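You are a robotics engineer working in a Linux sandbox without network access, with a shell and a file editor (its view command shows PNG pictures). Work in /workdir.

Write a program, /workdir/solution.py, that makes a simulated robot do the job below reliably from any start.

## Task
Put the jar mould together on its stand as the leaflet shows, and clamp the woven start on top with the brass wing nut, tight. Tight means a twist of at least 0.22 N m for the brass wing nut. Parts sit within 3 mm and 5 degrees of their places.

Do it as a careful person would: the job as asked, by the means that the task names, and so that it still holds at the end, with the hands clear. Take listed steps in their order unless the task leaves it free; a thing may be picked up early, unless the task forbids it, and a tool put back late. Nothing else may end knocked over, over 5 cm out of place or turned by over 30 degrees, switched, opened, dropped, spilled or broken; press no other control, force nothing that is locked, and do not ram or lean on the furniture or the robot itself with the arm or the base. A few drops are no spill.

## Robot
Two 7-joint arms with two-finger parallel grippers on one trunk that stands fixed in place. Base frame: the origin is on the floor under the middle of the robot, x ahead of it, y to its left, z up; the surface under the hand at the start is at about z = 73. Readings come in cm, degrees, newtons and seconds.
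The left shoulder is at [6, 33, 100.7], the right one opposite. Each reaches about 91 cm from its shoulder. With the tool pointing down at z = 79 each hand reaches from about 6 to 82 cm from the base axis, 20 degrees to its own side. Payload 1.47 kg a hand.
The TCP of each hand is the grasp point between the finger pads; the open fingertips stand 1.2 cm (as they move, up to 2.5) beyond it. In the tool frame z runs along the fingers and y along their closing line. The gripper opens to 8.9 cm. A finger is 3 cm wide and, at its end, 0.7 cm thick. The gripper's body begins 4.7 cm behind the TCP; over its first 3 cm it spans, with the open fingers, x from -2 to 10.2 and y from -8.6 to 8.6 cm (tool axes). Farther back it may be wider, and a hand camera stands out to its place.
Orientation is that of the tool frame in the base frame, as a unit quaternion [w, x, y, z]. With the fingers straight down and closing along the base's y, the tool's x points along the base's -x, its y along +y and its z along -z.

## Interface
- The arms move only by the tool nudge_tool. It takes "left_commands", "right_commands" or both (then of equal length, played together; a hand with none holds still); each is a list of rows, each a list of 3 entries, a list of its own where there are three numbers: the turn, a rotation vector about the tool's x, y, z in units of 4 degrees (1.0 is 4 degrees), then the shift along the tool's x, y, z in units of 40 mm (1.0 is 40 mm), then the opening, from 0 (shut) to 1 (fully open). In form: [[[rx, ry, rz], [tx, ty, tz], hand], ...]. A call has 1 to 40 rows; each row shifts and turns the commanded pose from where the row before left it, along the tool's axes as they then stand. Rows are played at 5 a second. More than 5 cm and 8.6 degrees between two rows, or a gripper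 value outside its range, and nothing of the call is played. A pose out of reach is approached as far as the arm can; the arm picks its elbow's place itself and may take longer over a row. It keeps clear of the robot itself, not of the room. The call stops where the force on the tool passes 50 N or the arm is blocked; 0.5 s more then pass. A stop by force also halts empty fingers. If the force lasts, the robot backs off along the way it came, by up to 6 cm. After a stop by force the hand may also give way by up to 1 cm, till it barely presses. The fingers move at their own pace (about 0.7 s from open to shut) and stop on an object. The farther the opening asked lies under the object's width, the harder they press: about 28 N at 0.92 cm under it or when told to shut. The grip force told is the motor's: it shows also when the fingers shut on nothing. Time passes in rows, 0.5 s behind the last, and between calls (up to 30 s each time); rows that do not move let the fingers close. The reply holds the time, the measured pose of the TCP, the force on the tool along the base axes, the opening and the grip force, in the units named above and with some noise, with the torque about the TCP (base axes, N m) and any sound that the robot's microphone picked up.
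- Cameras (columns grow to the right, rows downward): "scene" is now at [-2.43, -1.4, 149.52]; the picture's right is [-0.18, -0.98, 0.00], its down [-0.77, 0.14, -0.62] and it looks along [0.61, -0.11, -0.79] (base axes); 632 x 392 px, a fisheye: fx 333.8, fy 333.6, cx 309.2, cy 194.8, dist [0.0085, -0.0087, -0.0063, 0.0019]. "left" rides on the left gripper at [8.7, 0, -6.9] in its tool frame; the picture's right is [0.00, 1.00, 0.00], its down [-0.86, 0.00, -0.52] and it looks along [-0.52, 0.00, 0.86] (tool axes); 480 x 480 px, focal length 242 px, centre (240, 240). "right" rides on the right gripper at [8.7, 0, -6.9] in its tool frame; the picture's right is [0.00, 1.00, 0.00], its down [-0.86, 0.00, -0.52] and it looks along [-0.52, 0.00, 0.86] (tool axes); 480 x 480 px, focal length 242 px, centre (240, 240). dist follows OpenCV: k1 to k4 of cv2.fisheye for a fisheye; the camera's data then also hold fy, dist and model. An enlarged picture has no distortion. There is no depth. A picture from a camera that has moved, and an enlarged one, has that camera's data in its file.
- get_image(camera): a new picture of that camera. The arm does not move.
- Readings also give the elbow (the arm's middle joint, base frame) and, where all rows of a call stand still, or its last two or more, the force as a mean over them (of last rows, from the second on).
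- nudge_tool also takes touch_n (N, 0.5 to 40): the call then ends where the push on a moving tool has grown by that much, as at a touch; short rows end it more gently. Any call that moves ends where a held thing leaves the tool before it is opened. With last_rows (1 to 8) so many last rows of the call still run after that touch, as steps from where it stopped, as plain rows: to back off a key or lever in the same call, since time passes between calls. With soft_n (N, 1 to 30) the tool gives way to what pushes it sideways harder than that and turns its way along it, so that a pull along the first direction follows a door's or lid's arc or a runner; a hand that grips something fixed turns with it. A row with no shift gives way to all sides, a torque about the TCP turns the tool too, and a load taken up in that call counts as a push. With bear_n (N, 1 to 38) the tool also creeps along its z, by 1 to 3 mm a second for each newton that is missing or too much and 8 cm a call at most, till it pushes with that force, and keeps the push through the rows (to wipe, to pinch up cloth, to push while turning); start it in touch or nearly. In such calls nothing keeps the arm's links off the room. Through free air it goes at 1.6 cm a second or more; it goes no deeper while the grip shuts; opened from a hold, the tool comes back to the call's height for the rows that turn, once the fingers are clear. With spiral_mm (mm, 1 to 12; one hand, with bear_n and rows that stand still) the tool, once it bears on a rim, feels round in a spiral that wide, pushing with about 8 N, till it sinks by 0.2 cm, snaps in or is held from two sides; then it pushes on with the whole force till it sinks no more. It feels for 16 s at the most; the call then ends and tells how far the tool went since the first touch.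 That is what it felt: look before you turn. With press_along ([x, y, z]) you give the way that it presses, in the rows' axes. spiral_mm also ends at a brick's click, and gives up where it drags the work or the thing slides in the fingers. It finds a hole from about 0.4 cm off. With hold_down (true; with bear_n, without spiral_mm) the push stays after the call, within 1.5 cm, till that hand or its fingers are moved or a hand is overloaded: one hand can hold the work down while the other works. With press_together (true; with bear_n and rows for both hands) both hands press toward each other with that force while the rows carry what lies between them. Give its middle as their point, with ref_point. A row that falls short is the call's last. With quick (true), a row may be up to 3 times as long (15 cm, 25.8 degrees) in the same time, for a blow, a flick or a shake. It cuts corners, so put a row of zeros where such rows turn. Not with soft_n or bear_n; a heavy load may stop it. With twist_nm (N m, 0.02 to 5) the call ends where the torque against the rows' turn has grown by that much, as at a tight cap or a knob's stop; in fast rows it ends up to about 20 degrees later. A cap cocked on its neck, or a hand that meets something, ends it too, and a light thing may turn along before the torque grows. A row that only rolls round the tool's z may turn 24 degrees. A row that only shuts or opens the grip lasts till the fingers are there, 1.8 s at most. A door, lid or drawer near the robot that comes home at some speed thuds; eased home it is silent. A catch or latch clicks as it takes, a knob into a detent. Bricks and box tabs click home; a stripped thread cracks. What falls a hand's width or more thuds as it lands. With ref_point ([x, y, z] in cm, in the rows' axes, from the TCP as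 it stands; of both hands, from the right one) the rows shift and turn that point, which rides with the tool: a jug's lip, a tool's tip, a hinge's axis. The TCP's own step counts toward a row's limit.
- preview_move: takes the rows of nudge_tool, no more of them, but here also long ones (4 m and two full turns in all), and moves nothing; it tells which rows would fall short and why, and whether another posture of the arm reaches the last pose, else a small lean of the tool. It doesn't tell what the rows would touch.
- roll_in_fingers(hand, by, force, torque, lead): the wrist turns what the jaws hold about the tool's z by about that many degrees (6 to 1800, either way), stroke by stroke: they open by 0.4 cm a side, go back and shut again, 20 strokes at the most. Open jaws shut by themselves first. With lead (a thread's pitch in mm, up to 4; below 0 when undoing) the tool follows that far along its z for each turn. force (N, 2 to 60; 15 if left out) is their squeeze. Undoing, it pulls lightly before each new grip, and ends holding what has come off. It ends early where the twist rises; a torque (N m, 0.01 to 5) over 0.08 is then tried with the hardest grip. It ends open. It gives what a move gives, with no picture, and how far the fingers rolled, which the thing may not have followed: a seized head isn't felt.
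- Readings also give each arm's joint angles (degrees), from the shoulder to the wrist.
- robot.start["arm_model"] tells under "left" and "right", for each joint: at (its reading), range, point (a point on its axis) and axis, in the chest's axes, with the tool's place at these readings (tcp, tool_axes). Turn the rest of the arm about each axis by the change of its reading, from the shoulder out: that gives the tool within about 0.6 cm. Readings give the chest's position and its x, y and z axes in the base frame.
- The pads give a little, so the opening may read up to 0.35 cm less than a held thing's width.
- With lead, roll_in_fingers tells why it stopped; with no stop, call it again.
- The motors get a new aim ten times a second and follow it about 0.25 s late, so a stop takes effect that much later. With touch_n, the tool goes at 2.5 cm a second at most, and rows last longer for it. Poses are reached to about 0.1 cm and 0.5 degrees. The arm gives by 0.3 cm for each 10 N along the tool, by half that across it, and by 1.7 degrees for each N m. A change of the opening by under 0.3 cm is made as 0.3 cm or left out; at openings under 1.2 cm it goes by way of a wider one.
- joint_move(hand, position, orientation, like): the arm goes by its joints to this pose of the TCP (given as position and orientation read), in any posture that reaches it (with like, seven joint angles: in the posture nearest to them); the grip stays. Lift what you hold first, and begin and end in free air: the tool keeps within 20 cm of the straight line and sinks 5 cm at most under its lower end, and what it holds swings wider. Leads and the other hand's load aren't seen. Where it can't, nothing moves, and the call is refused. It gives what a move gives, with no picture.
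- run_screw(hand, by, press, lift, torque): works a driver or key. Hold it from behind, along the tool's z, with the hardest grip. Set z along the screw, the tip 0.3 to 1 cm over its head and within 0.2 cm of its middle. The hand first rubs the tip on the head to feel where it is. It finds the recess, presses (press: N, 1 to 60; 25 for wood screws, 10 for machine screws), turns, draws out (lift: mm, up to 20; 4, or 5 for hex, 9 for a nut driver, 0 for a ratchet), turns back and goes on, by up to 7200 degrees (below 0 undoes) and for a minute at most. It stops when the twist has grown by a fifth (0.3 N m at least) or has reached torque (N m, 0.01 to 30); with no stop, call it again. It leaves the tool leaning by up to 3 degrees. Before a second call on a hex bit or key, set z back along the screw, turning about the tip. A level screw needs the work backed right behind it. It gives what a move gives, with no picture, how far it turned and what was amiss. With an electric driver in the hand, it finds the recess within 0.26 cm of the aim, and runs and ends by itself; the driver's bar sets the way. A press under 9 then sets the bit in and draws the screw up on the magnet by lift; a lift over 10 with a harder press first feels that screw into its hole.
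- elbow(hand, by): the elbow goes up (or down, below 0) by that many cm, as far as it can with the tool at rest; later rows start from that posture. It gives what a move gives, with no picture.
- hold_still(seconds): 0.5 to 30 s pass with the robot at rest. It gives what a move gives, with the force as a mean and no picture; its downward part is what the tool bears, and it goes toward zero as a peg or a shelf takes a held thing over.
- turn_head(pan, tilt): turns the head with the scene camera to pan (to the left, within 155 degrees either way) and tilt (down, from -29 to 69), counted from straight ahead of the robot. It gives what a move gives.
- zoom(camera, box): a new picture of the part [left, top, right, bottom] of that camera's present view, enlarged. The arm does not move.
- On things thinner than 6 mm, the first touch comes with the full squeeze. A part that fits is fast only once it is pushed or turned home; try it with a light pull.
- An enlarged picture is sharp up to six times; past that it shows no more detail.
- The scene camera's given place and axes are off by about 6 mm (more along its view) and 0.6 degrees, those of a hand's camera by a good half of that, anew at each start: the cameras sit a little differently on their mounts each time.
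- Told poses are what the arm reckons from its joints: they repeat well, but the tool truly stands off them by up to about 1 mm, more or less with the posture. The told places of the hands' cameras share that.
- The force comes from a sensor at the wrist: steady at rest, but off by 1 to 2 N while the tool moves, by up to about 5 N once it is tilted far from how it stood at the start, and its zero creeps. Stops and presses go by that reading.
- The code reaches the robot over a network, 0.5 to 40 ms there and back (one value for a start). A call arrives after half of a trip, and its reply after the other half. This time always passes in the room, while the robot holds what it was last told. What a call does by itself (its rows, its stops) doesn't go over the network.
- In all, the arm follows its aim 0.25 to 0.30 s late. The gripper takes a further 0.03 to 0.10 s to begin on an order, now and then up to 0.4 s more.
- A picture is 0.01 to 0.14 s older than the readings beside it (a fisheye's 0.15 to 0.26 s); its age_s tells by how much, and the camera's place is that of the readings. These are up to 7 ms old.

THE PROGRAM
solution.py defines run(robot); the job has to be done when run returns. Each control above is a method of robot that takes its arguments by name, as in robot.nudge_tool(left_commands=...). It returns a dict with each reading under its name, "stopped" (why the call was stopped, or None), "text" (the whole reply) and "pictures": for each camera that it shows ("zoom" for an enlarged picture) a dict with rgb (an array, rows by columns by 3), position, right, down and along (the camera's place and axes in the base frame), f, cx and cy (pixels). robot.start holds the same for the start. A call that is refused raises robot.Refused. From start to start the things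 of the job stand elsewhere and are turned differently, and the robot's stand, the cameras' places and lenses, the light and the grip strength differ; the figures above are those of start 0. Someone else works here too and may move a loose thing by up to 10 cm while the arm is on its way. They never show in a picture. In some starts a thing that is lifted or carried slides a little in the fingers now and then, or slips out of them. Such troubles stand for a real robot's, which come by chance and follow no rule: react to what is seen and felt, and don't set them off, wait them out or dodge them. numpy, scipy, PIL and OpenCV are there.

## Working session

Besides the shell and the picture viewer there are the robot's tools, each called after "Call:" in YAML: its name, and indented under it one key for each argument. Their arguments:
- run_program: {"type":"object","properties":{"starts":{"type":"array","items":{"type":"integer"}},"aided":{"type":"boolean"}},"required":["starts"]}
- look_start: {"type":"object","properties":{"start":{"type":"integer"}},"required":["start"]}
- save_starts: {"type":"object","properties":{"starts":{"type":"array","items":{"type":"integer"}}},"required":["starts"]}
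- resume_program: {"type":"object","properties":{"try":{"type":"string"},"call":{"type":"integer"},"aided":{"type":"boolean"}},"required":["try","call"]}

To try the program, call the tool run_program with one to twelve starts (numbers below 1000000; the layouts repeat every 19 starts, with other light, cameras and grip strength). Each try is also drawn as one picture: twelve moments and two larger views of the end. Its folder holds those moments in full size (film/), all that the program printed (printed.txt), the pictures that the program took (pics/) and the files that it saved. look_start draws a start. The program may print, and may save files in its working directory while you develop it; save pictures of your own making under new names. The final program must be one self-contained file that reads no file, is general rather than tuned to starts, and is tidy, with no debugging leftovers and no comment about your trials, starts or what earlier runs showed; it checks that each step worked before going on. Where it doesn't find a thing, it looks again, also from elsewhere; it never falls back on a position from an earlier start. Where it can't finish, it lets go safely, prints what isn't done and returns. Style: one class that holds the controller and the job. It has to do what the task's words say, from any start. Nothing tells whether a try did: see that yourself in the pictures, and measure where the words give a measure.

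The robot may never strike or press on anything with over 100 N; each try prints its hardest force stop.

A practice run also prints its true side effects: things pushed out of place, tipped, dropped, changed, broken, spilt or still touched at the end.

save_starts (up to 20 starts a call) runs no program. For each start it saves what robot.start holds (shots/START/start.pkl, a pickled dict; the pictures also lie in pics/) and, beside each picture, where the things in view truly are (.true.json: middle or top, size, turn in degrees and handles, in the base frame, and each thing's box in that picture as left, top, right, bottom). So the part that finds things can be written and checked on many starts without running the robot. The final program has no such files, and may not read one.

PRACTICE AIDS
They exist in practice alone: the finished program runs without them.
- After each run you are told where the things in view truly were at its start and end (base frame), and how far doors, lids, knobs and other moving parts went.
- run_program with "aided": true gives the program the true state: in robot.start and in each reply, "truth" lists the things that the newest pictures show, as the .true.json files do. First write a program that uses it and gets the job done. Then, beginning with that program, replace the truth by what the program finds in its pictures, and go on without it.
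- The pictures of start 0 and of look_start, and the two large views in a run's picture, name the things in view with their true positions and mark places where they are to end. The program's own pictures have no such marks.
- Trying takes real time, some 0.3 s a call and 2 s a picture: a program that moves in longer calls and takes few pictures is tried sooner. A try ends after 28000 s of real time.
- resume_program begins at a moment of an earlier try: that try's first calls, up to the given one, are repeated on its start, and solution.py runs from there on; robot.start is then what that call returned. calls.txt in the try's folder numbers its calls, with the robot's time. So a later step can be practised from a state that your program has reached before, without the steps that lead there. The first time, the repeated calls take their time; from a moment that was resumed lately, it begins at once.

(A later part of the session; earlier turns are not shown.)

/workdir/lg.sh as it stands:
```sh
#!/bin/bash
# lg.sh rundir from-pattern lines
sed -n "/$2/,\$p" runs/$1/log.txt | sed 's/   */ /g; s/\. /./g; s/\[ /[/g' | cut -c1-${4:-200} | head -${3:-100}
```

```bash
cd /workdir && cat src/d_job.py
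```

```text
# ---------------------------------------------------------------- the job

PARTS = (WIDE, NARROW, CORE, HOOP, DISC, NUT)
PLAIN = Record(way=[(0, 2.9)], slack=0.0, caught=0.9)      # the way to or from the table or a rack
PARK = {hand: pose((24, 50 * side, 112), 90 * side * Z) @ pose(turn=180 * Y)
        for hand, side in SIDE.items()}
PARK_JOINTS = [18, -57, -30, 125.5, -25.5, 106, -96]
EXTRA_MOVE = 2.2          # what it costs to set a part down on the way and take it anew
KIT_RADIUS = 58           # how far from the stand the kit is laid out
FAIR_FIT, GOOD_FIT, SURE_FIT = 0.45, 0.6, 0.8
# Offsets to try for a part that sticks: along the camera's view, where it is least sure, and across.
FEELING_ROUND = ((0, 0), (.2, 0), (-.2, 0), (0, .18), (0, -.18), (.4, 0), (-.4, 0), (.2, .2), (-.2, -.2))
MOST_TROUBLES = 25
TIGHT = 0.34              # N m, with a margin over what is asked


class MouldBuilder:
    """The controller and the job. A step that goes wrong raises RuntimeError."""

    def __init__(self, robot):
        self.robot, self.state = robot, robot.start
        self.errors = {camera: np.zeros(6) for camera in ('scene', *HANDS)}
        self.gaps = {hand: robot.start[hand + '_finger_gap'] for hand in HANDS}
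        self.grips = {kind.name: list_grips(kind) for kind in PARTS}
        self.failures, self.pushed_at = [], []
        self.table = 73.0
        self.things, self.tiles, self.holes, self.seats = [], [], [], []
        self.stand = self.area = self.held = self.lens = None
        self.tight = False

    # ------------------------------------------------------------ moving

    def call(self, control, **arguments):
        try:
            self.state = {**self.state, **getattr(self.robot, control)(**arguments)}
        except self.robot.Refused as refusal:
            raise RuntimeError(f'{control} was refused: {refusal}') from refusal
        if self.held:
            self.held.part.pose = self.tool(self.held.hand) @ self.held.at
        return self.state

    def tool(self, hand):
        w, x, y, z = self.state[hand + '_orientation']
        return frame(*Rotation.from_quat([x, y, z, w]).as_matrix().T, self.state[hand + '_position'])

    def gap(self, hand):
        return self.state[hand + '_finger_gap']

    def play(self, hand, rows, **options):
        """Plays rows and tells whether something stopped them."""
        for first in range(0, len(rows), 40):
            self.call('nudge_tool', **{hand + '_commands': rows[first:first + 40]}, **options)
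            stopped = self.state['stopped'] or ''
            if self.held and ('left the tool' in stopped or self.gap(hand) < self.held.gap - 0.2):
                self.lose_hold()
            if stopped:
                return True
        return False

    def lose_hold(self):
        part, self.held = self.held.part, None
        self.things = self.others(part)
        raise RuntimeError(f'the {part.kind.name} slipped out of the fingers')

    def follow(self, hand, poses, step, turn, **options):
        rows = rows_through(self.tool(hand), poses, self.gaps[hand] / FULL_GAP, step, turn)
        return self.play(hand, rows, **options)

    def feel(self, hand, shift, touch, step=0.5):
        """Shifts the tool slowly and tells whether it touched something."""
        return self.follow(hand, [moved(self.tool(hand), shift)], step, 4, touch_n=touch)

    def set_gap(self, hand, gap):
        gap = float(np.clip(gap, 0, FULL_GAP))
        if gap != self.gaps[hand]:
            self.gaps[hand] = gap
            self.play(hand, [[[0, 0, 0], [0, 0, 0], gap / FULL_GAP]] * 3)

    def settle(self, hand, goal):
        """A short move that brings the tool, or the origin of what it holds, exactly to its place."""
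        point = self.held.at[:3, 3] if self.held else np.zeros(3)
        touched = self.follow(hand, [goal], 0.5, 2, touch_n=6)
        for _ in range(2):
            miss = (apply(goal, point) - apply(self.tool(hand), point)).round(1)
            if miss.any() and not touched:
                touched = self.feel(hand, miss, 6)
        if touched or norm(apply(goal, point) - apply(self.tool(hand), point)) > 0.3:
            raise RuntimeError(f'the {hand} hand is kept from its place')

    def others(self, *excepted):
        return [thing for thing in self.things if all(thing is not one for one in excepted)]

    def maps(self, *excepted):
        return height_maps(self.others(*excepted), self.table)

    def in_reach(self, hand, goals):
        """Whether the arm can go through these tool poses, one after the other."""
        marks = coordinates(hand, np.array([self.tool(hand), *goals]))
        poses = tool_at(hand, np.vstack([between(a, b, 14) for a, b in zip(marks, marks[1:])]))
        rows = rows_through(self.tool(hand), poses, self.gaps[hand] / FULL_GAP, 40, 120)
        try:
            return 'every row is in reach' in self.robot.preview_move(
                **{hand + '_commands': rows[:40]})['text']
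        except self.robot.Refused:
            return False

    def travel(self, hand, goal):
        """Takes the hand and its load to a tool pose, round whatever is in the way."""
        load = apply(self.held.at, self.held.part.kind.cloud) if self.held else np.zeros((0, 3))
        maps = self.maps(self.held and self.held.part)
        route = find_route(maps, hand, self.tool(hand), goal, self.gap(hand), load)
        if route is None:
            raise RuntimeError(f'there is no free way for the {hand} hand')
        stopped = self.follow(hand, route, 3, 8)
        if stopped or norm((self.tool(hand) - goal)[:3, 3]) > 1.5:
            raise RuntimeError(f'the {hand} hand did not get through')

    def park(self, hand):
        """Takes an arm out of the way and out of the head's view."""
        if np.allclose(self.state[hand + '_joint angles'], PARK_JOINTS, atol=12):
            return
        if self.stand:
            with suppress(RuntimeError):
                self.travel(hand, PARK[hand])
        if not np.allclose(self.state[hand + '_joint angles'], PARK_JOINTS, atol=12):
            rise = 106 - self.tool(hand)[2, 3]
            if rise > 0:
                self.feel(hand, rise * Z, 10)
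            x, y, z, w = Rotation.from_matrix(PARK[hand][:3, :3]).as_quat().tolist()
            self.call('joint_move', hand=hand, position=PARK[hand][:3, 3].tolist(),
                      orientation=[w, x, y, z], like=PARK_JOINTS)

    def make_room_for(self, hand):
        self.park(HANDS[hand == 'left'])

    # ------------------------------------------------------------ looking

    def zoom(self, camera, pixel, half, size):
        left, top = np.clip(pixel - half, 0, np.subtract(size, 2 * half)).astype(int).tolist()
        box = [left, top, left + 2 * half, top + 2 * half]
        return self.call('zoom', camera=camera, box=box)['pictures']['zoom']

    def scene_view(self, point, half=95):
        """An enlarged picture from the head's camera, so many of its pixels round a point."""
        lens, mount = self.lens, camera_pose(self.lens)
        matrix = np.array([[lens['f'], 0, lens['cx']], [0, lens['fy'], lens['cy']], [0, 0, 1]])
        pixel = cv2.fisheye.projectPoints(apply(inv(mount), point).reshape(1, 1, 3), np.zeros(3),
                                          np.zeros(3), matrix, np.array(lens['dist']))[0].ravel()
        picture = self.zoom('scene', pixel, half, lens['rgb'].shape[1::-1])
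        return make_view(picture, 'scene', mount, self.errors['scene'], [])

    def hand_view(self, hand, points, margin=1.0):
        """An enlarged picture from a hand's camera that takes in these points."""
        local = apply(inv(self.tool(hand) @ HAND_CAMERA), points)
        depth = local[:, 2:].clip(2)
        pixels, spare = 240 + 242 * local[:, :2] / depth, 242 * margin / depth
        low, high = (pixels - spare).min(0).clip(0, 480), (pixels + spare).max(0).clip(0, 480)
        picture = self.zoom(hand, (low + high) / 2, int(max(40, *(high - low) / 2)), (480, 480))
        return make_view(picture, hand, camera_pose(picture), self.errors[hand],
                         finger_things(self.tool(hand), self.gap(hand)))

    def look_at(self, hand, thing, margin=1.0):
        return self.hand_view(hand, apply(thing.pose, thing.kind.cloud), margin)

    def refit(self, thing, views, shift, turn, axes=np.eye(4)):
        """Corrects a thing's pose by about so much and tells how well the views bear it out."""
        prior, results = belief(thing, shift, turn, axes), []
        slid = match(thing.kind, [thing.pose], views[0], self.others(thing), 2 * np.max(shift))
        shares = 0.1, 0.05, 0.025, 0.012, 0.012
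        for thing.pose, first in [(prior.pose, 0), (prior.pose, 2)] + [(T, 1) for _, T in slid]:
            fit([prior], views, self.things, shares[first:])
            results.append((np.mean([quality(thing, view, self.things, 0.7) for view in views]), thing.pose))
        goodness, thing.pose = max(results, key=lambda result: result[0])
        return goodness

    def survey(self):
        """Parks the arms and pictures the table with the head's camera."""
        for hand in HANDS:
            self.park(hand)
        self.call('turn_head', pan=0, tilt=52)
        self.lens = self.call('get_image', camera='scene')['pictures']['scene']
        self.tiles = [self.scene_view((55, y, self.table + 3)) for y in (-48, -12, 24)]

    def viewpoints(self, hand, thing, away):
        """The tool poses from which a hand's camera sees a thing from so far, with their costs."""
        turns = np.array([pose(turn=azimuth * Z) @ pose(turn=(180 - tilt) * Y)
                          for azimuth in range(0, 360, 15) for tilt in (-30, -15, 0, 15, 30)])
        tools = moved(turns, centre_of(thing) - apply(turns, apply(HAND_CAMERA, away * Z)))
        costs = strain(hand, tools, 2.0)
        costs[~is_free(self.maps(), 3, hand, tools, finger_points(FULL_GAP, 0))] = np.inf
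        tools, costs = tools[np.isfinite(costs)], costs[np.isfinite(costs)]
        points = apply(thing.pose, thing.kind.skin[::8])
        seen = [in_sight(thing, points, eye, self.things).mean()
                for eye in apply(tools, HAND_CAMERA[:3, 3])]
        return tools, costs + 8 * (1 - np.array(seen))

    def go_round(self, hand, thing, away, count):
        """Takes a hand's camera to up to so many unlike viewpoints on a thing, pausing at each."""
        self.make_room_for(hand)
        tools, costs = self.viewpoints(hand, thing, away)
        unlike = np.full(len(tools), 100.0)
        for _ in range(3 * count):
            if not count or not np.isfinite(costs).any():
                return
            way = distance(coordinates(hand, tools), coordinates(hand, self.tool(hand)))
            best = np.argmin(0.5 * costs + way / 40 - unlike / 25)
            costs[best] = np.inf
            if self.in_reach(hand, [tools[best]]):
                self.travel(hand, tools[best])
                unlike = np.minimum(unlike, angle_between(tools[:, :3, 0], tools[best, :3, 0])
                                    + angle_between(tools[:, :3, 2], tools[best, :3, 2]))
                count -= 1
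                yield

    # ------------------------------------------------------------ finding things

    def search(self, kind, views, poses, others, floor=None, places=None, within=None):
        """Likely poses of a kind, on a floor or on whatever is there, by quality; the best first."""
        height = np.mean([apply(T, kind.centre)[2] for T in poses])
        maps, found = height_maps(others, self.table), []
        for view in views:
            points = places or [
                ray_point(view, spot, floor + height) if floor else landing(view, spot, maps, height)
                for spot in coloured_spots(kind, view, others, self.area, 7)]
            here = [np.append(point[:2], floor or max(point[2] - height, self.table))
                    for point in points if most_central(views, point) is view]
            found += sightings(kind, view, others, here, poses, within or 0.5 * kind.radius + 2.5)
        return sorted(found, key=lambda f: -f[0])

    def add(self, kind, T):
        self.things.append(Record(kind=kind, pose=T))
        return self.things[-1]

    def all_of(self, *kinds):
        return [thing for thing in self.things if any(thing.kind is kind for kind in kinds)]

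    def find_laid_out(self, kind, places=None, within=None, views=None):
        """Finds a thing that stands as the kit is laid out; None if there is none."""
        found = self.search(kind, views or self.tiles, resting_poses(kind, [Z], 15), self.things,
                            self.table + kind.foot, places, within)
        return self.add(kind, found[0][1]) if found and found[0][0] > FAIR_FIT else None

    def find_kit(self):
        """Finds the stand, the racks with their staves and what else is in plain view."""
        self.things, self.stand = [], None
        places, bare = bare_table(self.tiles, self.table)
        if bare.sum() < 500:
            raise RuntimeError('the table is not in view')
        self.area = whole_table = solid(np.vstack([places[bare] - Z, places[bare] + Z]))
        stand = self.find_laid_out(STAND)
        if not stand:
            raise RuntimeError('the stand is not in view')
        near = places[bare & (norm(places - centre_of(stand), axis=-1) < KIT_RADIUS)]
        self.area = solid(np.vstack([near - Z, near + Z]))
        racks = []
        for kind in (NARROW, WIDE):
            staves = [centre_of(stave) for _ in range(3) if (stave := self.find_laid_out(kind))]
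            racks.append(staves and self.find_laid_out(RACK, [np.mean(staves, 0)], 17 - 5 * len(staves)))
        if not all(racks):
            raise RuntimeError('the racks are not in view')
        leftward = centre_of(racks[1]) - centre_of(racks[0])
        stand.pose = max(twins(STAND, stand.pose), key=lambda T: T[:3, 1] @ leftward)
        behind = apply(stand.pose, (25, 0, 10))
        self.find_laid_out(LEAFLET, [behind], 20, [self.scene_view(behind, 190)])
        self.stand = stand
        self.find_laid_out(CORE)
        self.find_laid_out(HOOP)
        if disc := self.find_laid_out(DISC):
            self.find_laid_out(BOARD, [centre_of(disc)], 6)
        self.area = whole_table

    def feel_table(self, hand):
        """Measures the table's height with the shut fingertips."""
        maps = self.maps()
        tools = np.array([pose(spot + (tip_reach(0) + 1.5) * Z, roll * Z) @ pose(turn=180 * Y)
                          for spot in self.free_spots(4, maps) for roll in range(0, 360, 30)])
        costs = strain(hand, tools, 2.0) + distance(coordinates(hand, tools),
                                                    coordinates(hand, self.tool(hand))) / 40
        costs += 9 * ~is_free(maps, 1, hand, tools, finger_points(0, 0))
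        self.set_gap(hand, 0)
        self.travel(hand, tools[costs.argmin()])
        if not self.feel(hand, -3 * Z, 2.5, 0.2):
            raise RuntimeError('the table is not felt where it is seen')
< truncated lines 285-607 >
...tate[hand + '_grip_force'] < 8:
            raise RuntimeError(f'the fingers did not get the {part.kind.name}')
        self.held = Record(hand=hand, part=part, grip=grip, gap=self.gap(hand), origin=part.pose,
                           at=inv(self.tool(hand)) @ part.pose)

    def pick(self, hand, part, grip):
        """Takes a part and lifts it clear."""
        back = pose(-(grip.depth + STAND_OFF) * Z)
        self.set_gap(hand, grip.gap)
        self.travel(hand, part.pose @ grip.tool @ back)
        if self.refit(part, [self.look_at(hand, part)], (0.5, 0.5, 0.03), (0.5, 0.5, 4)) < GOOD_FIT:
            self.things = self.others(part)
            raise RuntimeError(f'the {part.kind.name} is not where it was')
        grasp = part.pose @ grip.tool
        self.settle(hand, grasp @ back)
        if self.feel(hand, (grasp - self.tool(hand))[:3, 3], 4):
            if norm((grasp - self.tool(hand))[:3, 3]) > 0.4:
                raise RuntimeError(f'the fingers met something on their way to the {part.kind.name}')
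            self.feel(hand, 0.2 * Z, 10)
        self.grasp(hand, part, grip, grip.width, grip.width - grip.squeeze)
        self.held.at[1, 3] = inv(grip.tool)[1, 3]
        if self.feel(hand, lift_from(self.maps(part), part) * Z, 12):
            raise RuntimeError(f'the {part.kind.name} does not come free')
        self.check_hold()

    def check_hold(self):
        """Looks how the part sits in the fingers now: it may have slid, or swung between the pads."""
        hand, part, before = self.held.hand, self.held.part, self.held.part.pose
        tool = self.tool(hand)
        best = self.refit(part, [self.look_at(hand, part)], (0.4, 0.03, 0.4), (1, 5, 1), tool), part.pose
        if best[0] < GOOD_FIT:
            view, pads = self.look_at(hand, part, 0.6 * part.kind.radius), apply(tool, 1.2 * Z)
            swung = [turned(before, angle * tool[:3, 1], pads) for angle in range(-84, 85, 6)]
            for _, part.pose in match(part.kind, swung, view, self.others(part), 0.7)[:3]:
                goodness = self.refit(part, [view], (0.4, 0.1, 0.4), (3, 5, 3), tool) - 0.2
                best = max(best, (goodness, part.pose), key=lambda entry: entry[0])
        goodness, part.pose = best
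        self.held.at = inv(tool) @ part.pose
        if goodness < FAIR_FIT:
            raise RuntimeError(f'the {part.kind.name} is not as it was in the fingers')

    def seeming_offset(self, hand, point):
        """How far off a point on the stand looks from where the hand is, by the stand and the mould."""
        view = self.hand_view(hand, point + np.vstack([ring(3.5, 0), 1.5 * Z]), 0.5)
        told = eye_of(view)
        seated = [part for part in self.all_of(WIDE, NARROW, CORE, HOOP) if self.is_seated(part)]
        beliefs = [belief(part, (0.1, 0.1, 0.03), 0.5) for part in seated]
        fit([belief(self.stand, 0.001, 0.001), *beliefs], [view], self.things,
            (0.025, 0.012, 0.006, 0.006), wobble=0.1)
        for prior in beliefs:
            prior.thing.pose = prior.pose
        return apply(told @ inv(eye_of(view)), point) - point

    def put(self, goal, manner):
        """Carries the part to a pose and lowers it by touch, feeling round if it stops too high."""
        hand, part, held = self.held.hand, self.held.part, self.held
        stations = [moved(goal, offset_from(goal, offset)) for offset in manner.way]
        self.travel(hand, stations[0] @ inv(held.at))
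        self.check_hold()
        if manner is not PLAIN:
            landmark = goal[:3, 3] + (13 * Z if manner is CORE else 0)
            offset = self.seeming_offset(hand, landmark)
            goal, *stations = (moved(T, offset) for T in (goal, *stations))
        for station in stations[:-1]:
            self.settle(hand, station @ inv(held.at))
        maps = self.maps(part)
        sideways = unit(np.cross(Z, centre_of(part) - (self.tool(hand) @ HAND_CAMERA)[:3, 3]))
        for ahead, aside in FEELING_ROUND:
            shift = ahead * np.cross(sideways, Z) + aside * sideways
            self.settle(hand, moved(stations[-1], shift) @ inv(held.at))
            heights = np.arange(0, manner.slack + 0.05, 0.1)
            tools = np.array([moved(goal, z * Z) @ inv(held.at) for z in heights])
            blocked = ~is_free(maps, 0, hand, tools, finger_points(held.grip.gap, held.grip.width))
            lowest = max(heights[blocked & (heights > 0.15)], default=-0.4)
            self.feel(hand, (goal[2, 3] + lowest - part.pose[2, 3]) * Z, 3.5, 0.3)
            if part.pose[2, 3] - goal[2, 3] < manner.caught:
                return
            self.feel(hand, (stations[-1] - part.pose)[2, 3] * Z, 12)
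            self.check_hold()
        raise RuntimeError(f'the {part.kind.name} does not go into its place')

    def release(self):
        """Opens the fingers and draws them back."""
        held, self.held = self.held, None
        self.set_gap(held.hand, held.grip.gap)
        self.feel(held.hand, -(held.grip.depth + STAND_OFF) * self.tool(held.hand)[:3, 2], 8)

    def drag(self, part):
        """Draws a part that no grip can reach towards the open table."""
        for drag in self.drags(part)[:10]:
            hand = drag.hand
            self.make_room_for(hand)
            if self.in_reach(hand, [drag.tool, moved(drag.tool, drag.shift - 2 * Z)]):
                break
        else:
            raise RuntimeError(f'no hand can get at the {part.kind.name}')
        self.pushed_at.append(drag.tip)
        self.set_gap(hand, 0)
        self.travel(hand, drag.tool)
        if not self.feel(hand, -3.2 * Z, 2.5, 0.3):
            raise RuntimeError(f'the fingertips touch nothing at the {part.kind.name}')
        self.follow(hand, [moved(self.tool(hand), drag.shift)], 0.6, 4, bear_n=3, touch_n=15,
                    press_along=(-self.tool(hand)[2, :3]).tolist())
        self.feel(hand, 6 * Z, 10)
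        part.pose = drag.end
        self.inspect(part)

    def set_aside(self):
        """Puts what is held back where it came from or, failing that, down on the open table."""
        hand, part = self.held.hand, self.held.part
        self.feel(hand, lift_from(self.maps(part), part) * Z, 12)
        try:
            self.put(self.held.origin, PLAIN)
        except RuntimeError:
            if not self.held:
                return
            self.put_anywhere()
        self.release()
        self.inspect(part)

    def put_anywhere(self):
        """Lowers what is held until it touches, over a bare place if the hand can get to one."""
        hand, part, maps = self.held.hand, self.held.part, self.maps(self.held.part)
        spots = self.free_spots(part.kind.radius, maps) + (part.kind.radius + 2) * Z
        tools = np.array([moved(turned(self.tool(hand), angle * Z, centre_of(part)), spot - centre_of(part))
                          for spot in spots for angle in range(0, 360, 30)])
        costs = strain(hand, tools) + distance(coordinates(hand, tools),
                                               coordinates(hand, self.tool(hand))) / 20
        costs[~is_free(maps, 1, hand, tools, finger_points(FULL_GAP, 0))] = np.inf
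        for tool in tools[costs.argsort()[:5]]:
            try:
                self.travel(hand, tool)
                break
            except RuntimeError:
                if not self.held:
                    raise
        self.feel(hand, (self.table - self.tool(hand)[2, 3]) * Z, 3)

    def can_make(self, move, part):
        """Whether there is a way for a move, and the arm can follow it."""
        maps, grip = self.maps(part), move.grip
        gate = moved(move.goal, offset_from(move.goal, move.manner.way[0]))
        lifted = moved(move.start, lift_from(maps, part) * Z)
        route = find_route(maps, move.hand, lifted @ grip.tool, gate @ grip.tool, grip.width,
                           apply(inv(grip.tool), part.kind.cloud))
        if route is None:
            return False
        self.make_room_for(move.hand)
        return self.in_reach(move.hand, [move.start @ grip.tool, *route[::4], move.goal @ grip.tool])

    def bring(self, part, seat):
        """Takes a part to its seat, or one move nearer to it."""
        move = next((move for move in self.moves(part, seat)[:25] if self.can_make(move, part)), None)
        if not move:
            return self.drag(part)
        self.failures.append((part.kind, move.hand, move.grip.group))
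        part.pose = move.start
        self.pick(move.hand, part, move.grip)
        self.put(move.goal, move.manner)
        if move.manner is NUT:
            self.turn_nut(move.hand, ref_point=self.held.at[:3, 3].tolist())
        self.release()
        if move.manner is not NUT:
            part.pose = move.goal
        spread = (0.3, 2) if move.manner is PLAIN else ((0.1, 0.1, 0.3), 0.7)
        goodness = self.refit(part, [self.look_at(move.hand, part)], *spread)
        if goodness < (SURE_FIT if move.manner is PLAIN else GOOD_FIT) and not self.inspect(part):
            raise RuntimeError(f'the {part.kind.name} is not where it was put')
        if self.sits(part, seat) and move.manner is not NUT:
            part.pose = move.goal
        self.failures.pop()

    # ------------------------------------------------------------ the wing nut

    def roll(self, hand, angle, step, **options):
        """Rolls the tool about its own axis; a positive angle tightens a nut."""
        count = int(np.ceil(abs(angle) / step))
        row = [[0, 0, angle / count / 4], [0, 0, 0], self.gaps[hand] / FULL_GAP]
        return self.play(hand, [row] * count, **options)

    def turn_nut(self, hand, **options):
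        """Turns the held nut as far as the wrist can, under a light push; tells whether it bound."""
        angle = 120 - coordinates(hand, self.tool(hand))[5]
        return self.roll(hand, angle, 10, bear_n=3, twist_nm=0.1, **options)

    def twist(self, hand):
        self.play(hand, [[[0, 0, 0], [0, 0, 0], self.gaps[hand] / FULL_GAP]] * 3)
        return self.state[hand + '_wrist_torque'][2]

    def pull_tight(self, hand, zero):
        """Turns the nut on by small steps while it resists; tells whether it has come tight."""
        for step in range(18):
            self.roll(hand, 2, 1)
            twist = self.twist(hand) - zero
            if twist > TIGHT:
                return True
            if twist < 0.015 * (step - 4):
                break
        return False

    def wing_grasp(self, hand, nut, centre):
        """The upright tool pose on the nut's wings from which the wrist can make half a turn."""
        along = unit(nut.pose[:3, 0] * (1, 1, 0))
        at = np.append(centre[:2], nut.pose[2, 3] + 1.35 + tip_reach(0.4))
        tools = np.array([frame(x, np.cross(-Z, x), -Z, at) for x in (along, -along)])
        return tools[abs(coordinates(hand, tools)[:, 5] + 60).argmin()]

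    def tighten(self):
        """Runs the nut down in half turns and tightens it by the wrist's torque reading."""
        nut, = self.all_of(NUT)
        centre = self.stand.pose[:3, 3]
        hand = min(HANDS, key=lambda hand: strain(hand, self.wing_grasp(hand, nut, centre))
                   + 0.01 * norm(self.tool(hand)[:3, 3] - centre))
        self.make_room_for(hand)
        self.set_gap(hand, 5.9)
        self.travel(hand, moved(self.wing_grasp(hand, nut, centre), 2.5 * Z))
        if self.refit(nut, [self.look_at(hand, nut)], 0.2, (0.3, 0.3, 15)) < FAIR_FIT:
            self.things = self.others(nut)
            raise RuntimeError('the wing nut is not on the rod')
        centre, top = nut.pose[:3, 3], nut.pose[2, 3]
        grip = Record(gap=2.5, depth=1.0)
        for stroke in range(24):
            self.settle(hand, self.wing_grasp(hand, nut, centre))
            zero = self.twist(hand)
            self.grasp(hand, nut, grip, 0.4, 0)
            if self.turn_nut(hand):
                self.tight = self.pull_tight(hand, zero)
            if self.tight:
                return self.release()
            if stroke > 5 and top - nut.pose[2, 3] < 0.03 * stroke:
                self.release()
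                raise RuntimeError('the wing nut does not take the thread')
            self.held = None
            self.set_gap(hand, 5.9)
            self.roll(hand, -180, 20)
        raise RuntimeError('the wing nut does not come tight')

    # ------------------------------------------------------------ the whole

    def assemble(self):
        """Seats the parts in the leaflet's order; of like parts, one that has fallen goes first."""
        for _ in range(30):
            seats = self.open_seats()
            if not seats:
                return
            seat = seats[0]
            loose = [part for part in self.all_of(seat.kind) if not self.is_seated(part)]
            self.bring(min(loose or [self.locate(seat.kind)],
                           key=lambda part: norm(centre_of(part) - centre_of(seat))
                           + 50 * (part.pose[2, 2] > 0.9)), seat)
            if seat.kind is HOOP:
                self.check_mould()
        raise RuntimeError('the parts do not stay in their places')

    def back_off(self):
        """Sets down what is held and raises the hands."""
        if self.held:
            with suppress(RuntimeError):
                self.set_aside()
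        for hand in HANDS:
            tool = self.tool(hand)
            if tool[2, 3] < self.table + 22:
                self.set_gap(hand, max(self.gaps[hand], self.gap(hand) + 1))
                self.feel(hand, -3 * tool[:3, 2], 8)
                self.feel(hand, (self.table + 22 - self.tool(hand)[2, 3]) * Z, 8)

    def attempt(self):
        """Looks how things stand and does what is left of the job."""
        if self.seats:
            self.take_stock()
        else:
            self.survey()
            self.find_kit()
            self.calibrate()
            self.lay_out_seats()
        if not self.tight:
            self.check_mould()
            self.find_missing()
            self.assemble()
            self.tighten()
            self.take_stock()

    def do_job(self):
        troubles = []
        while len(troubles) < MOST_TROUBLES and troubles[-5:] != troubles[-1:] * 5 or not troubles:
            try:
                self.attempt()
                break
            except RuntimeError as trouble:
                troubles.append(str(trouble))
                print(f'Trouble: {trouble}.')
                with suppress(RuntimeError):
                    self.back_off()
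        for hand in HANDS:
            with suppress(RuntimeError):
                self.park(hand)
        left = [f'{seat.kind.name} not seen in its place' for seat in self.open_seats()]
        left += ['wing nut not tight'] * (not self.tight) + ['nothing put together'] * (not self.seats)
        print('Not done: ' + ', '.join(left) if left else 'The mould is together and the wing nut is tight.')


def run(robot):
    MouldBuilder(robot).do_job()
```

```bash
cd /workdir && sed -n 283,610p src/d_job.py
```

```text
        if not self.feel(hand, -3 * Z, 2.5, 0.2):
            raise RuntimeError('the table is not felt where it is seen')
        self.table = self.tool(hand)[2, 3] - tip_reach(0)
        self.feel(hand, 1.5 * Z, 10)

    def calibrate(self):
        """Corrects all cameras and all poses together, from several looks at the same things."""
        views, leaflets = list(self.tiles), self.all_of(LEAFLET)
        known = self.others(*leaflets)
        for hand in HANDS:
            self.set_gap(hand, FULL_GAP)
            for _ in self.go_round(hand, self.stand, 33, 4):
                wide, close = (self.look_at(hand, self.stand, margin) for margin in (99, 1))
                line_up(wide, known)
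                fixed = [belief(thing, 0.001, 0.001) for thing in known]
                fit(fixed, [wide], self.things, (0.2, 0.1, 0.05), wobble=2)
                close.nudge += wide.nudge
                views += [wide, close]
        cameras = {view.camera for view in views}
        self.level(known)
        fit([belief(thing, (3, 3, 0.3), (0.2, 0.2, 5)) for thing in known], views, self.things,
            (0.1, 0.07, 0.05, 0.025), 0.06, cameras)
        if min(quality(self.stand, view, self.things) for view in views[-1:len(self.tiles):-2]) < 0.4:
            raise RuntimeError('the looks at the stand do not agree')
        self.table = self.stand.pose[2, 3] - STAND.foot
        self.feel_table(hand)
        self.level(known)
        fit([belief(thing, (1, 1, 0.005), (0.1, 0.1, 5)) for thing in known], views, self.things,
            (0.05, 0.025, 0.012, 0.012), 0.06, cameras)
        self.level(leaflets)
        fit([belief(leaflet, (3, 3, 0.01), (0.01, 0.01, 10)) for leaflet in leaflets], views, self.things,
            (0.2, 0.2, 0.1, 0.05, 0.025))
        self.holes = [stave.pose[:3, 3] for stave in self.all_of(WIDE, NARROW)]
        for disc in self.all_of(DISC):
            self.add(PEG, pose(disc.pose[:3, 3]))
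        return views

    def level(self, things):
        """Sets things upright at the heights at which the kit is laid out."""
        for thing in things:
            T = turned(thing.pose, turn_between(np.eye(4), with_up(thing.pose[:3, 2])), centre_of(thing))
            thing.pose = moved(T, (self.table + thing.kind.foot - T[2, 3]) * Z)

    def rate(self, part, views, maps):
        """Fits a part's pose to the views; 0 if it cannot lie so, else how well the best two agree."""
        fit([belief(part, 1, 10)], views, self.things, (0.15, 0.1, 0.05, 0.025, 0.012))
        cloud = apply(part.pose, part.kind.cloud)
        if (cloud[:, 2].min() < self.table - 1 or clashes(part, self.others(part))
                or room(maps, 0, cloud).min() > 2):
            return 0.0
        return np.mean(sorted(quality(part, view, self.things) for view in views)[-2:])

    def explain(self, part, views):
        """Tries ever more unusual poses until one suits the views; tells how well the best does."""
        kind, others, maps, centre = part.kind, self.others(part), self.maps(part), centre_of(part)
        pairs = [(views[-1], views[-2]), (views[-2], views[-1])]
        ranking = [(self.rate(part, views, maps), part.pose)]
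        for stage in range(4):
            for view, other_view in pairs if ranking[0][0] < 0.92 else ():
                if stage:
                    guesses = [guess for _, T in ranking[:4 - stage]
                               for guess in match(kind, tipped(kind, T), view, others, 1.5)[:2]]
                else:
                    poses = resting_poses(kind, kind.rests, 15)
                    guesses = self.search(kind, [view], poses, others, places=[centre])[:4]
                    guesses += [guess for guess in self.search(kind, [view], poses, others)
                                if norm(apply(guess[1], kind.centre) - centre) < 2 * kind.radius + 4][:2]
                for _, T in guesses:
                    for part.pose in (T, in_depth(kind, T, view, other_view, others)):
                        ranking.append((self.rate(part, views, maps), part.pose))
                ranking.sort(key=lambda entry: -entry[0])
            if not 0.3 < ranking[0][0] < SURE_FIT:
                break
        goodness, part.pose = ranking[0]
        return goodness

    def inspect(self, part):
        """Looks at a part from several sides and works out how it lies; forgets it if it is not there."""
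        hand = min(HANDS, key=lambda hand: norm(SHOULDER[hand] - centre_of(part)))
        self.set_gap(hand, FULL_GAP)
        views, goodness = [], 0
        for _ in self.go_round(hand, part, 2 * part.kind.radius + 18, 4):
            views.append(self.hand_view(hand, centre_of(part)[None], part.kind.radius + 4))
            if len(views) > 1:
                goodness = self.explain(part, views)
                if not 0.3 < goodness < SURE_FIT:
                    break
        if goodness < GOOD_FIT:
            self.things = self.others(part)
        elif self.ground(part):
            self.refit(part, views, (0.3, 0.3, 0.01), (0.2, 0.2, 3))
        return goodness >= GOOD_FIT

    def ground(self, part):
        """Sets a part's pose down on what it stands on, and level if it nearly is; tells if it could."""
        T, axis = part.pose, part.pose[:3, 2] * np.sign(part.pose[2, 2])
        if angle_between(axis, Z) < 7:
            T = turned(T, turn_between(np.eye(4), with_up(axis)), centre_of(part))
        height = room(self.maps(part), 0, apply(T, part.kind.corners)).min() + LEEWAYS[0][1]
        if abs(height) < 0.45:
            part.pose = moved(T, -height * Z)
        return abs(height) < 0.45

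    def outlooks(self):
        """Sets of views that between them cover the table: the head's first, then the hands'."""
        yield self.tiles
        yield [self.scene_view((x, y, self.table)) for x, y in (
            (30, -40), (30, 10), (55, 60), (55, -80))]
        for x, y in ((0, 0), (15, 22), (15, -22), (-14, 22), (-14, -22), (5, 45), (5, -45)):
            spot = Record(kind=DISC, pose=moved(self.stand.pose, (x, y, -2)))
            hand = min(HANDS, key=lambda hand: norm(SHOULDER[hand] - centre_of(spot)))
            self.set_gap(hand, FULL_GAP)
            for _ in self.go_round(hand, spot, 32, 2):
                yield [self.look_at(hand, spot, 99)]

    def locate(self, kind):
        """Finds a part that may lie anywhere and any way up."""
        poses = resting_poses(kind, kind.rests, 15)
        for views in self.outlooks():
            tried = []
            for goodness, T in self.search(kind, views, poses, self.things):
                centre = apply(T, kind.centre)
                least = 0.3 if norm(centre - centre_of(self.stand)) < KIT_RADIUS else GOOD_FIT
                if goodness > least and len(tried) < 2 and all(norm(centre - c) > 4 for c in tried):
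                    tried.append(centre)
                    part = self.add(kind, T)
                    if self.inspect(part):
                        return part
        raise RuntimeError(f'the {kind.name} is nowhere to be seen')

    def find_missing(self):
        """Looks for the parts whose places are not known, so that no route runs into them."""
        for kind in PARTS:
            with suppress(RuntimeError):
                for _ in range(sum(seat.kind is kind for seat in self.seats) - len(self.all_of(kind))):
                    self.locate(kind)

    def check_parts(self, parts, views):
        """Inspects those of the parts that should be in plain view and are not seen where they were."""
        for part in parts:
            others, qualities = self.others(part), []
            for view in views:
                if outline(part, view, others, 100).share > 0.35:
                    trial = Record(kind=part.kind, pose=part.pose)
                    fit([belief(trial, 0.1, 1)], [view], others, (0.025, 0.012))
                    qualities.append(quality(trial, view, others, 0.3))
            if max(qualities, default=1) < 0.5:
                self.inspect(part)

    def check_mould(self):
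        """Looks from two sides whether the seated parts are still in their places."""
        seated = [part for part in self.all_of(*PARTS) if self.is_seated(part)]
        hand = min(HANDS, key=lambda hand: norm(self.tool(hand)[:3, 3] - centre_of(self.stand)))
        if seated:
            self.set_gap(hand, FULL_GAP)
            self.check_parts(seated, [self.look_at(hand, self.stand)
                                      for _ in self.go_round(hand, self.stand, 30, 2)])

    def take_stock(self):
        self.survey()
        self.check_parts(self.all_of(*PARTS), self.tiles)

    # ------------------------------------------------------------ planning

    def lay_out_seats(self):
        """The parts' places on the stand, in the leaflet's order."""
        places = [(kind, pose(SOCKET_RADIUS * heading(angle), angle * Z))
                  for kind, angles in ((WIDE, (270, 30, 150)), (NARROW, (90, 330, 210)))
                  for angle in angles]
        places += [(kind, pose(z * Z)) for kind, z in (
            (CORE, 0), (HOOP, 10), (DISC, 11.75), (NUT, 12.95))]
        self.seats = [Record(kind=kind, pose=self.stand.pose @ T) for kind, T in places]

    def sits(self, part, seat):
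        off = (part.pose - seat.pose)[:3, 3]
        if part.kind is NUT:
            return norm(off[:2]) < 0.5 and -1.2 < off[2] < 0.4 and part.pose[2, 2] > 0.99
        axes = (2, 0) if part.kind.symmetry == 1 else (2,)
        return (norm(off) < 0.45
                and all(angle_between(part.pose[:3, i], seat.pose[:3, i]) < 4.5 for i in axes))

    def is_seated(self, part):
        return any(self.sits(part, seat) for seat in self.seats if seat.kind is part.kind)

    def open_seats(self):
        return [seat for seat in self.seats
                if not any(self.sits(part, seat) for part in self.all_of(seat.kind))]

    def free_spots(self, radius, maps):
        """A few bare places on the table, in front of the stand if it may be."""
        places, bare = bare_table(self.tiles, self.table)
        near = norm(places - centre_of(self.stand), axis=-1) < KIT_RADIUS - 8
        empty = (bare & near & (room(maps, 1, places) > -1)).astype(np.uint8)
        room_around = cv2.distanceTransform(empty, cv2.DIST_L2, 5)
        spots = places[room_around >= min(radius + 3, room_around.max())]
        wishes = apply(self.stand.pose, [(-14, -15, 0), (-14, 0, 0), (-14, 15, 0)])
        return spots[np.unique(norm(spots - wishes[:, None], axis=2).argmin(1))]

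    def rests(self, part, maps):
        """Poses in which a part can be set down on the way, by place and twin."""
        kind, spots = part.kind, self.free_spots(part.kind.radius, maps)
        if kind.symmetry > 1:
            shelves = [apply(rack.pose, y * Y) for rack in self.all_of(RACK) for y in (-4.7, 4.7)]
            poses = [pose(spot, a * Z) for spot in [*spots, *shelves * (kind is NUT)]
                     for a in range(0, 360 // kind.symmetry, 30)]
            if kind is NUT:
                poses += [self.stand.pose @ pose(2.15 * heading(a) + 12.05 * Z, (a + 90) * Z)
                          for a in range(0, 360, 30)]
        else:
            free = [hole for hole in self.holes if (room(maps, 0, hole + ring(4.5, 0.5)) > 0).all()]
            poses = [pose(hole, a * Z) for hole in free for a in range(0, 360, 30)]
        up = part.pose[2, :3]
        ups = [*kind.lying] + [up] * all(angle_between(up, other) > 15 for other in (Z, *kind.lying))
        poses += [moved(T, spot - apply(T, kind.centre) * (1, 1, 0))
                  for spot in spots for T in resting_poses(kind, ups, 30)]
        return np.array([twins(kind, T)[::1 + kind.symmetry // 12] for T in poses])

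    def moves(self, part, seat):
        """The moves that take a part to its seat or to a rest on the way there, the best first."""
        kind, grips, maps = part.kind, self.grips[part.kind.name], self.maps(part)
        starts, goals = twins(kind, part.pose), twins(kind, seat.pose)
        if kind is NUT:
            goals = twins(DISC, seat.pose)
        own, picks, puts, found = {}, {}, {}, []

        def offer(hand, ends, poses, manner):
            costs = own[hand] + picks[hand].min(1) + ends.min(1)
            found.extend((costs[i], hand, i, poses[ends[i].argmin()], manner)
                         for i in best_of_groups(grips, costs))

        for hand in HANDS:
            own[hand] = grips.cost + sum(
                (grips.group == group) + 1.0 * (abs(grips.group - group) < 200)
                for failed, by, group in self.failures if failed is kind and by == hand)
            picks[hand] = grip_costs(maps, hand, grips, starts, PLAIN)
            puts[hand] = grip_costs(maps, hand, grips, goals, kind)
            if kind is NUT:
                roll = coordinates(hand, goals @ grips.tool[:, None])[..., 5]
                puts[hand][~grips.plain[:, None] | (roll > -100)] = np.inf
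            offer(hand, puts[hand], goals, kind)
        rests = self.rests(part, maps)
        if min((f[0] for f in found), default=np.inf) > EXTRA_MOVE + 2:
            stays = {hand: grip_costs(maps, hand, grips, rests.reshape(-1, 4, 4), PLAIN)
                     .reshape(-1, *rests.shape[:2]) for hand in HANDS}
            places = apply(rests[:, 0], kind.centre)
            extra = EXTRA_MOVE + sum(norm(places - centre_of(end), axis=1) for end in (part, seat)) / 40
            onward = np.full(len(rests), np.inf)
            for hand in HANDS * 2:
                stay = stays[hand].min(2)
                ends = own[hand] + np.minimum(puts[hand].min(1), (stay + onward).min(1))
                onward = np.minimum(onward, extra + (ends[:, None] + stay).min(0))
            for hand in HANDS:
                offer(hand, (stays[hand] + onward[:, None]).reshape(len(grips.cost), -1),
                      rests.reshape(-1, 4, 4), PLAIN)
        return [Record(cost=cost, hand=hand, start=starts[picks[hand][i].argmin()], goal=goal,
                       manner=manner, grip=Record(**{key: row[i] for key, row in vars(grips).items()}))
                for cost, hand, i, goal, manner in sorted(found, key=lambda f: f[0])]

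    def slides(self, part, maps):
        """Pushes that a part is free to follow, each with a point on its line and the pose it leads to.

        A long part may also be pushed near one end, which turns it.
        """
        centre, cloud = centre_of(part), apply(part.pose, part.kind.cloud)
        least = min(room(maps, 0, cloud).min(), 0) - 0.3
        for way in ring(1, 0, range(0, 360, 20)):
            across = np.cross(Z, way)
            for lever in (0, -1, 1) if np.ptp(cloud @ across) > 9 else (0,):
                for length in range(1, 13):
                    shift = length * way * (1 - 0.45 * abs(lever))
                    end = moved(turned(part.pose, -7 * lever * length * Z, centre), shift)
                    if (room(maps, 0, apply(end, part.kind.cloud)).min() < least
                            or not self.on_table(centre + shift + 8 * way)):
                        break
                    if length % 3 == 0:
                        yield Record(through=centre + 3.5 * lever * across, shift=length * way, end=end)

    def on_table(self, point):
        return inside(self.area, np.append(point[:2], self.table))

    def fingertip_places(self, part, slide, maps):
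        """Where the fingertips can start a push, on the part or behind it, and their idle way."""
        way, cloud = unit(slide.shift), apply(part.pose, part.kind.cloud) - slide.through
        cloud = cloud[abs(cloud @ np.cross(Z, way)) < 1.5]
        top = slide.through + cloud[abs(cloud @ way) < 1.5, 2].max(initial=0) * Z
        yield top, 0 * way
        for idle in (1, 3):
            behind = slide.through + way * ((cloud @ way).min() - idle - 0.6)
            behind[2] -= room(maps, 0, behind)
            if behind[2] < top[2] - 0.3 and self.on_table(behind - 2 * way):
                yield behind, idle * way

    def drags(self, part):
        """Ways to slide a part with the shut fingertips to where it can be gripped; the best first."""
        maps, everything, grips = self.maps(part), self.maps(), self.grips[part.kind.name]
        slides, fingers, found = list(self.slides(part, maps)), finger_points(0, 0), []
        ends = np.reshape([slide.end for slide in slides], (-1, 4, 4))
        gains = np.min([(grip_costs(maps, hand, grips, ends, PLAIN) + grips.cost[:, None]).min(0)
                        for hand in HANDS], axis=0).clip(0, 12)
        spots = self.free_spots(part.kind.radius, maps)
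        gains += 0.3 * norm(apply(ends, part.kind.centre)[:, None] - spots, axis=2).min(1)
        leans = [0 * Z, *(lean for tilt in (20, 40) for lean in ring(tilt, 0, range(0, 360, 45)))]
        turns = np.array([pose(turn=lean) @ pose(turn=roll * Z) @ pose(turn=180 * Y)
                          for lean in leans for roll in range(0, 360, 45)])
        for i in gains.argsort()[:30]:
            for tip, idle in self.fingertip_places(part, slides[i], maps):
                tools = moved(turns, tip + 0.6 * Z - apply(turns, tip_reach(0) * Z))
                cost = gains[i] + 5 * (not idle.any()) + 3 * sum(norm(tip - t) < 2 for t in self.pushed_at)
                for hand in HANDS:
                    costs = np.where(is_free(everything, 0, hand, tools, fingers), cost, np.inf)
                    for share in np.linspace(0, 1, 4):
                        T = moved(tools, share * (slides[i].shift + idle))
                        costs += np.where(is_free(maps, 0, hand, T, fingers), strain(hand, T) / 4, np.inf)
                    if np.isfinite(costs).any():
                        found.append(Record(cost=costs.min(), hand=hand, shift=slides[i].shift + idle,
                                            tip=tip, end=ends[i], tool=moved(tools[costs.argmin()], 1.5 * Z)))
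        return sorted(found, key=lambda drag: drag.cost)

    # ------------------------------------------------------------ handling

    def grasp(self, hand, part, grip, width, aim):
        self.set_gap(hand, aim)
        if self.state[hand + '_grip_force'] < 10:
            self.set_gap(hand, aim - 0.35)
        if not -0.25 < self.gap(hand) - width < 0.3 or self.state[hand + '_grip_force'] < 8:
            raise RuntimeError(f'the fingers did not get the {part.kind.name}')
        self.held = Record(hand=hand, part=part, grip=grip, gap=self.gap(hand), origin=part.pose,
                           at=inv(self.tool(hand)) @ part.pose)
```

```bash
cd /workdir && sed -n 1925,2005p solution.py; cat build.sh; cat lg2.sh
```

```text
        return self.last_views[-1]
    def inspect(self, part):
        self.quiet = True; b = part.pose; self.dump()
        try: ok = super().inspect(part)
        finally: self.quiet = False
        log(' inspect', self.t(), part.kind.name, ok, self.save('insp', self.last_views, [part]), [round(float(quality(part, v, self.things)), 2) for v in self.last_views], getattr(self, 'explained', ''), 'from', b[:3, 3].round(0), 'to', _p(part.pose), self.true(part)); self.explained = ''
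        return ok
    def explain(self, part, views):
        t = _time.process_time(); q = super().explain(part, views); self.explained = getattr(self, 'explained', '') + ' %.2f/%.0fs' % (q, _time.process_time() - t); return q
    def calibrate(self):
        views = super().calibrate()
        self.dump(); log('calibrated', self.t(), {k: e.round(2).tolist() for k, e in self.errors.items()}, 'table %.2f' % self.table, 'nudges', np.abs([v.nudge for v in views]).max(0).round(2))
        log('   ', ' | '.join('%s %s' % (t.kind.name[:4], t.pose[:3, 3].round(2).tolist()) for t in self.things), 'yaw', turn_between(np.eye(4), self.stand.pose).round(2))
        cv2.imwrite('calib.jpg', np.vstack([np.hstack([_draw(v, self.things) for v in views[3 + k::2]]) for k in (0, 1)]))
    def seeming_offset(self, hand, point):
        d = super().seeming_offset(hand, point); log('   offset', d.round(2), self.save('stand', self.last_views[-1:], [self.stand] + [p for p in self.all_of(*PARTS) if self.is_seated(p)])); return d
    def moves(self, part, seat):
        m = super().moves(part, seat); self.last_moves = m; return m
    def pick(self, hand, part, grip):
        m = self.last_pick = [m for m in self.last_moves if m.grip is grip][0]
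        log('PICK', self.t(), part.kind.name, hand, 'group', grip.group, 'depth %.2f cost %.1f' % (grip.depth, m.cost), _p(part.pose), '->', 'REST' if m.manner is PLAIN else 'seat', _p(m.goal))
        super().pick(hand, part, grip); log('   held gap', self.held.gap, self.state[hand + '_grip_force'])
    def rest_force(self, hand):
        self.play(hand, [[[0, 0, 0], [0, 0, 0], self.gaps[hand] / FULL_GAP]] * 4); return np.array(self.state[hand + '_wrist_force'])
    def probe(self, goal, manner):
        hand, part, held = self.held.hand, self.held.part, self.held
        st = moved(goal, (2.5 if manner is not CORE else 14.9) * Z); self.travel(hand, moved(goal, offset_from(goal, manner.way[0])) @ inv(held.at)); self.check_hold()
        true = self.stand.pose[:2, 3].round()
        for r, a in ((0, 0), (.1, 0), (.2, 90), (.2, 270), (.3, 180), (.3, 0), (.45, 45), (.15, 180)):
            T = st.copy(); T[:2, 3] = true + r * heading(a)[:2]
            self.settle(hand, T @ inv(held.at)); z = self.rest_force(hand)
            self.feel(hand, (-3 if manner is not CORE else -4) * Z, 3.5, 0.3); F = self.rest_force(hand) - z
            log('PROBE', part.kind.name, r, a, (part.pose[:3, 3] - (*true, goal[2, 3])).round(2), 'F', F.round(1))
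            self.feel(hand, (st - part.pose)[2, 3] * Z, 12)
        for r, a in ((.2, 90), (.35, 200), (.45, 300)) if manner is not CORE else ():
            T = st.copy(); T[:2, 3] = true + r * heading(a)[:2]
            self.settle(hand, T @ inv(held.at)); self.feel(hand, -3 * Z, 2.5, 0.3); t = self.state['time']
            self.call('nudge_tool', **{hand + '_commands': [[[0, 0, 0], [0, 0, 0], self.gaps[hand] / FULL_GAP]] * 3}, bear_n=4, spiral_mm=5, press_along=(-self.tool(hand)[2, :3]).tolist())
            log('SPIRAL', part.kind.name, r, a, (part.pose[:3, 3] - (*true, goal[2, 3])).round(2), round(self.state['time'] - t), self.state['stopped'], [l for l in self.state['text'].split('\n') if ':' not in l[:22] or 'spiral' in l])
            self.feel(hand, (st - part.pose)[2, 3] * Z, 12); self.check_hold()
    def put(self, goal, manner):
        if manner in (DISC, NUT, CORE): self.probe(goal, manner)
        super().put(goal, manner); log('   put', self.t(), (self.held.part.pose - goal)[:3, 3].round(2), self.state[self.held.hand + '_wrist_force'])
    def twist(self, hand):
        t = super().twist(hand); log('     twist', t, self.tool(hand)[:3, 3], self.gap(hand), self.state[hand + '_wrist_force'], self.state[hand + '_joint angles'][6]); return t
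    def dump(self):
        _pickle.dump(dict(things=[(t.kind.name, t.pose) for t in self.things], errors=self.errors, table=self.table, holes=self.holes, area=self.area and self.area.corners, failures=[(k.name, h, g) for k, h, g in self.failures]), open('state%d.pkl' % self.calls, 'wb'))
    def drag(self, part):
        d = self.drags(part); log('DRAG', self.t(), part.kind.name, _p(part.pose), len(d), d and (d[0].hand, round(d[0].cost, 1), d[0].shift.round(1), _p(d[0].tool))); self.dump()
        super().drag(part)
    def grasp(self, hand, *a):
        try: super().grasp(hand, *a)
        except RuntimeError: log('     gap', self.gap(hand), self.state[hand + '_grip_force'], self.tool(hand)[:3, 3]); raise
    def set_aside(self):
        log('SET ASIDE', self.t()); super().set_aside()
    rng = None; dropped = None
    def travel(self, hand, goal):
        if FORCE and self.held and self.last_pick.manner is not PLAIN:
            if self.rng is None: self.rng = np.random.default_rng(int(abs(self.errors['left'][0]) * 1e6)); self.dropped = Counter()
            key = (self.held.part.kind.name, len(self.open_seats()))
            if self.dropped[key] < FORCE.get(key[0], 0):
                self.dropped[key] += 1; self.drop_at = self.rng.uniform(0.03, 1)
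        super().travel(hand, goal)
    drop_at = None
    def play(self, hand, rows, **options):
        if self.drop_at is not None:
            k = int(self.drop_at * len(rows)); self.drop_at = None; gap = self.held.grip.gap + 1
            rows = rows[:k] + [[r[0], r[1], min(1, gap / FULL_GAP)] for r in rows[k:k + 3]]; self.gaps[hand] = min(gap, FULL_GAP)
            super().play(hand, rows, **options); log('FORCED DROP', self.t(), k, _p(self.held.part.pose)); self.lose_hold()
        return super().play(hand, rows, **options)
    def back_off(self):
        import sys, traceback
        log('BACK OFF', self.t()); self.dump(); super().back_off()
def run(robot):
    global _B, print
    _print = print
    def print(*a, **k):
        if 'file' not in k: log('##', *a)
        _print(*a, **k)
    _B = Debug(robot); t = _time.process_time()
    _B.do_job(); log('END', _B.t(), 'cpu %.0f' % (_time.process_time() - t))
#!/bin/bash
cd /workdir
if [ "$1" = final ]; then cat src/[a-y]_*.py > solution.py; else cat src/[a-z]_*.py > solution.py; fi
python3 -m py_compile solution.py && wc -l solution.py
#!/bin/bash
./lg.sh $1 "$2" 900 ${4:-190} | grep -v "held gap\|offset\|^ put\|BACK OFF\|twist" | awk '/refit/{ if ($0 ~ /q (0\.[789]|1\.)/) next } {print}' | sed 's/ TRUE / T/; s/ stave//; s/np.float64//; s/ [0-9]*s\]/]/; s/Trouble: //' | head -${3:-100}
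```

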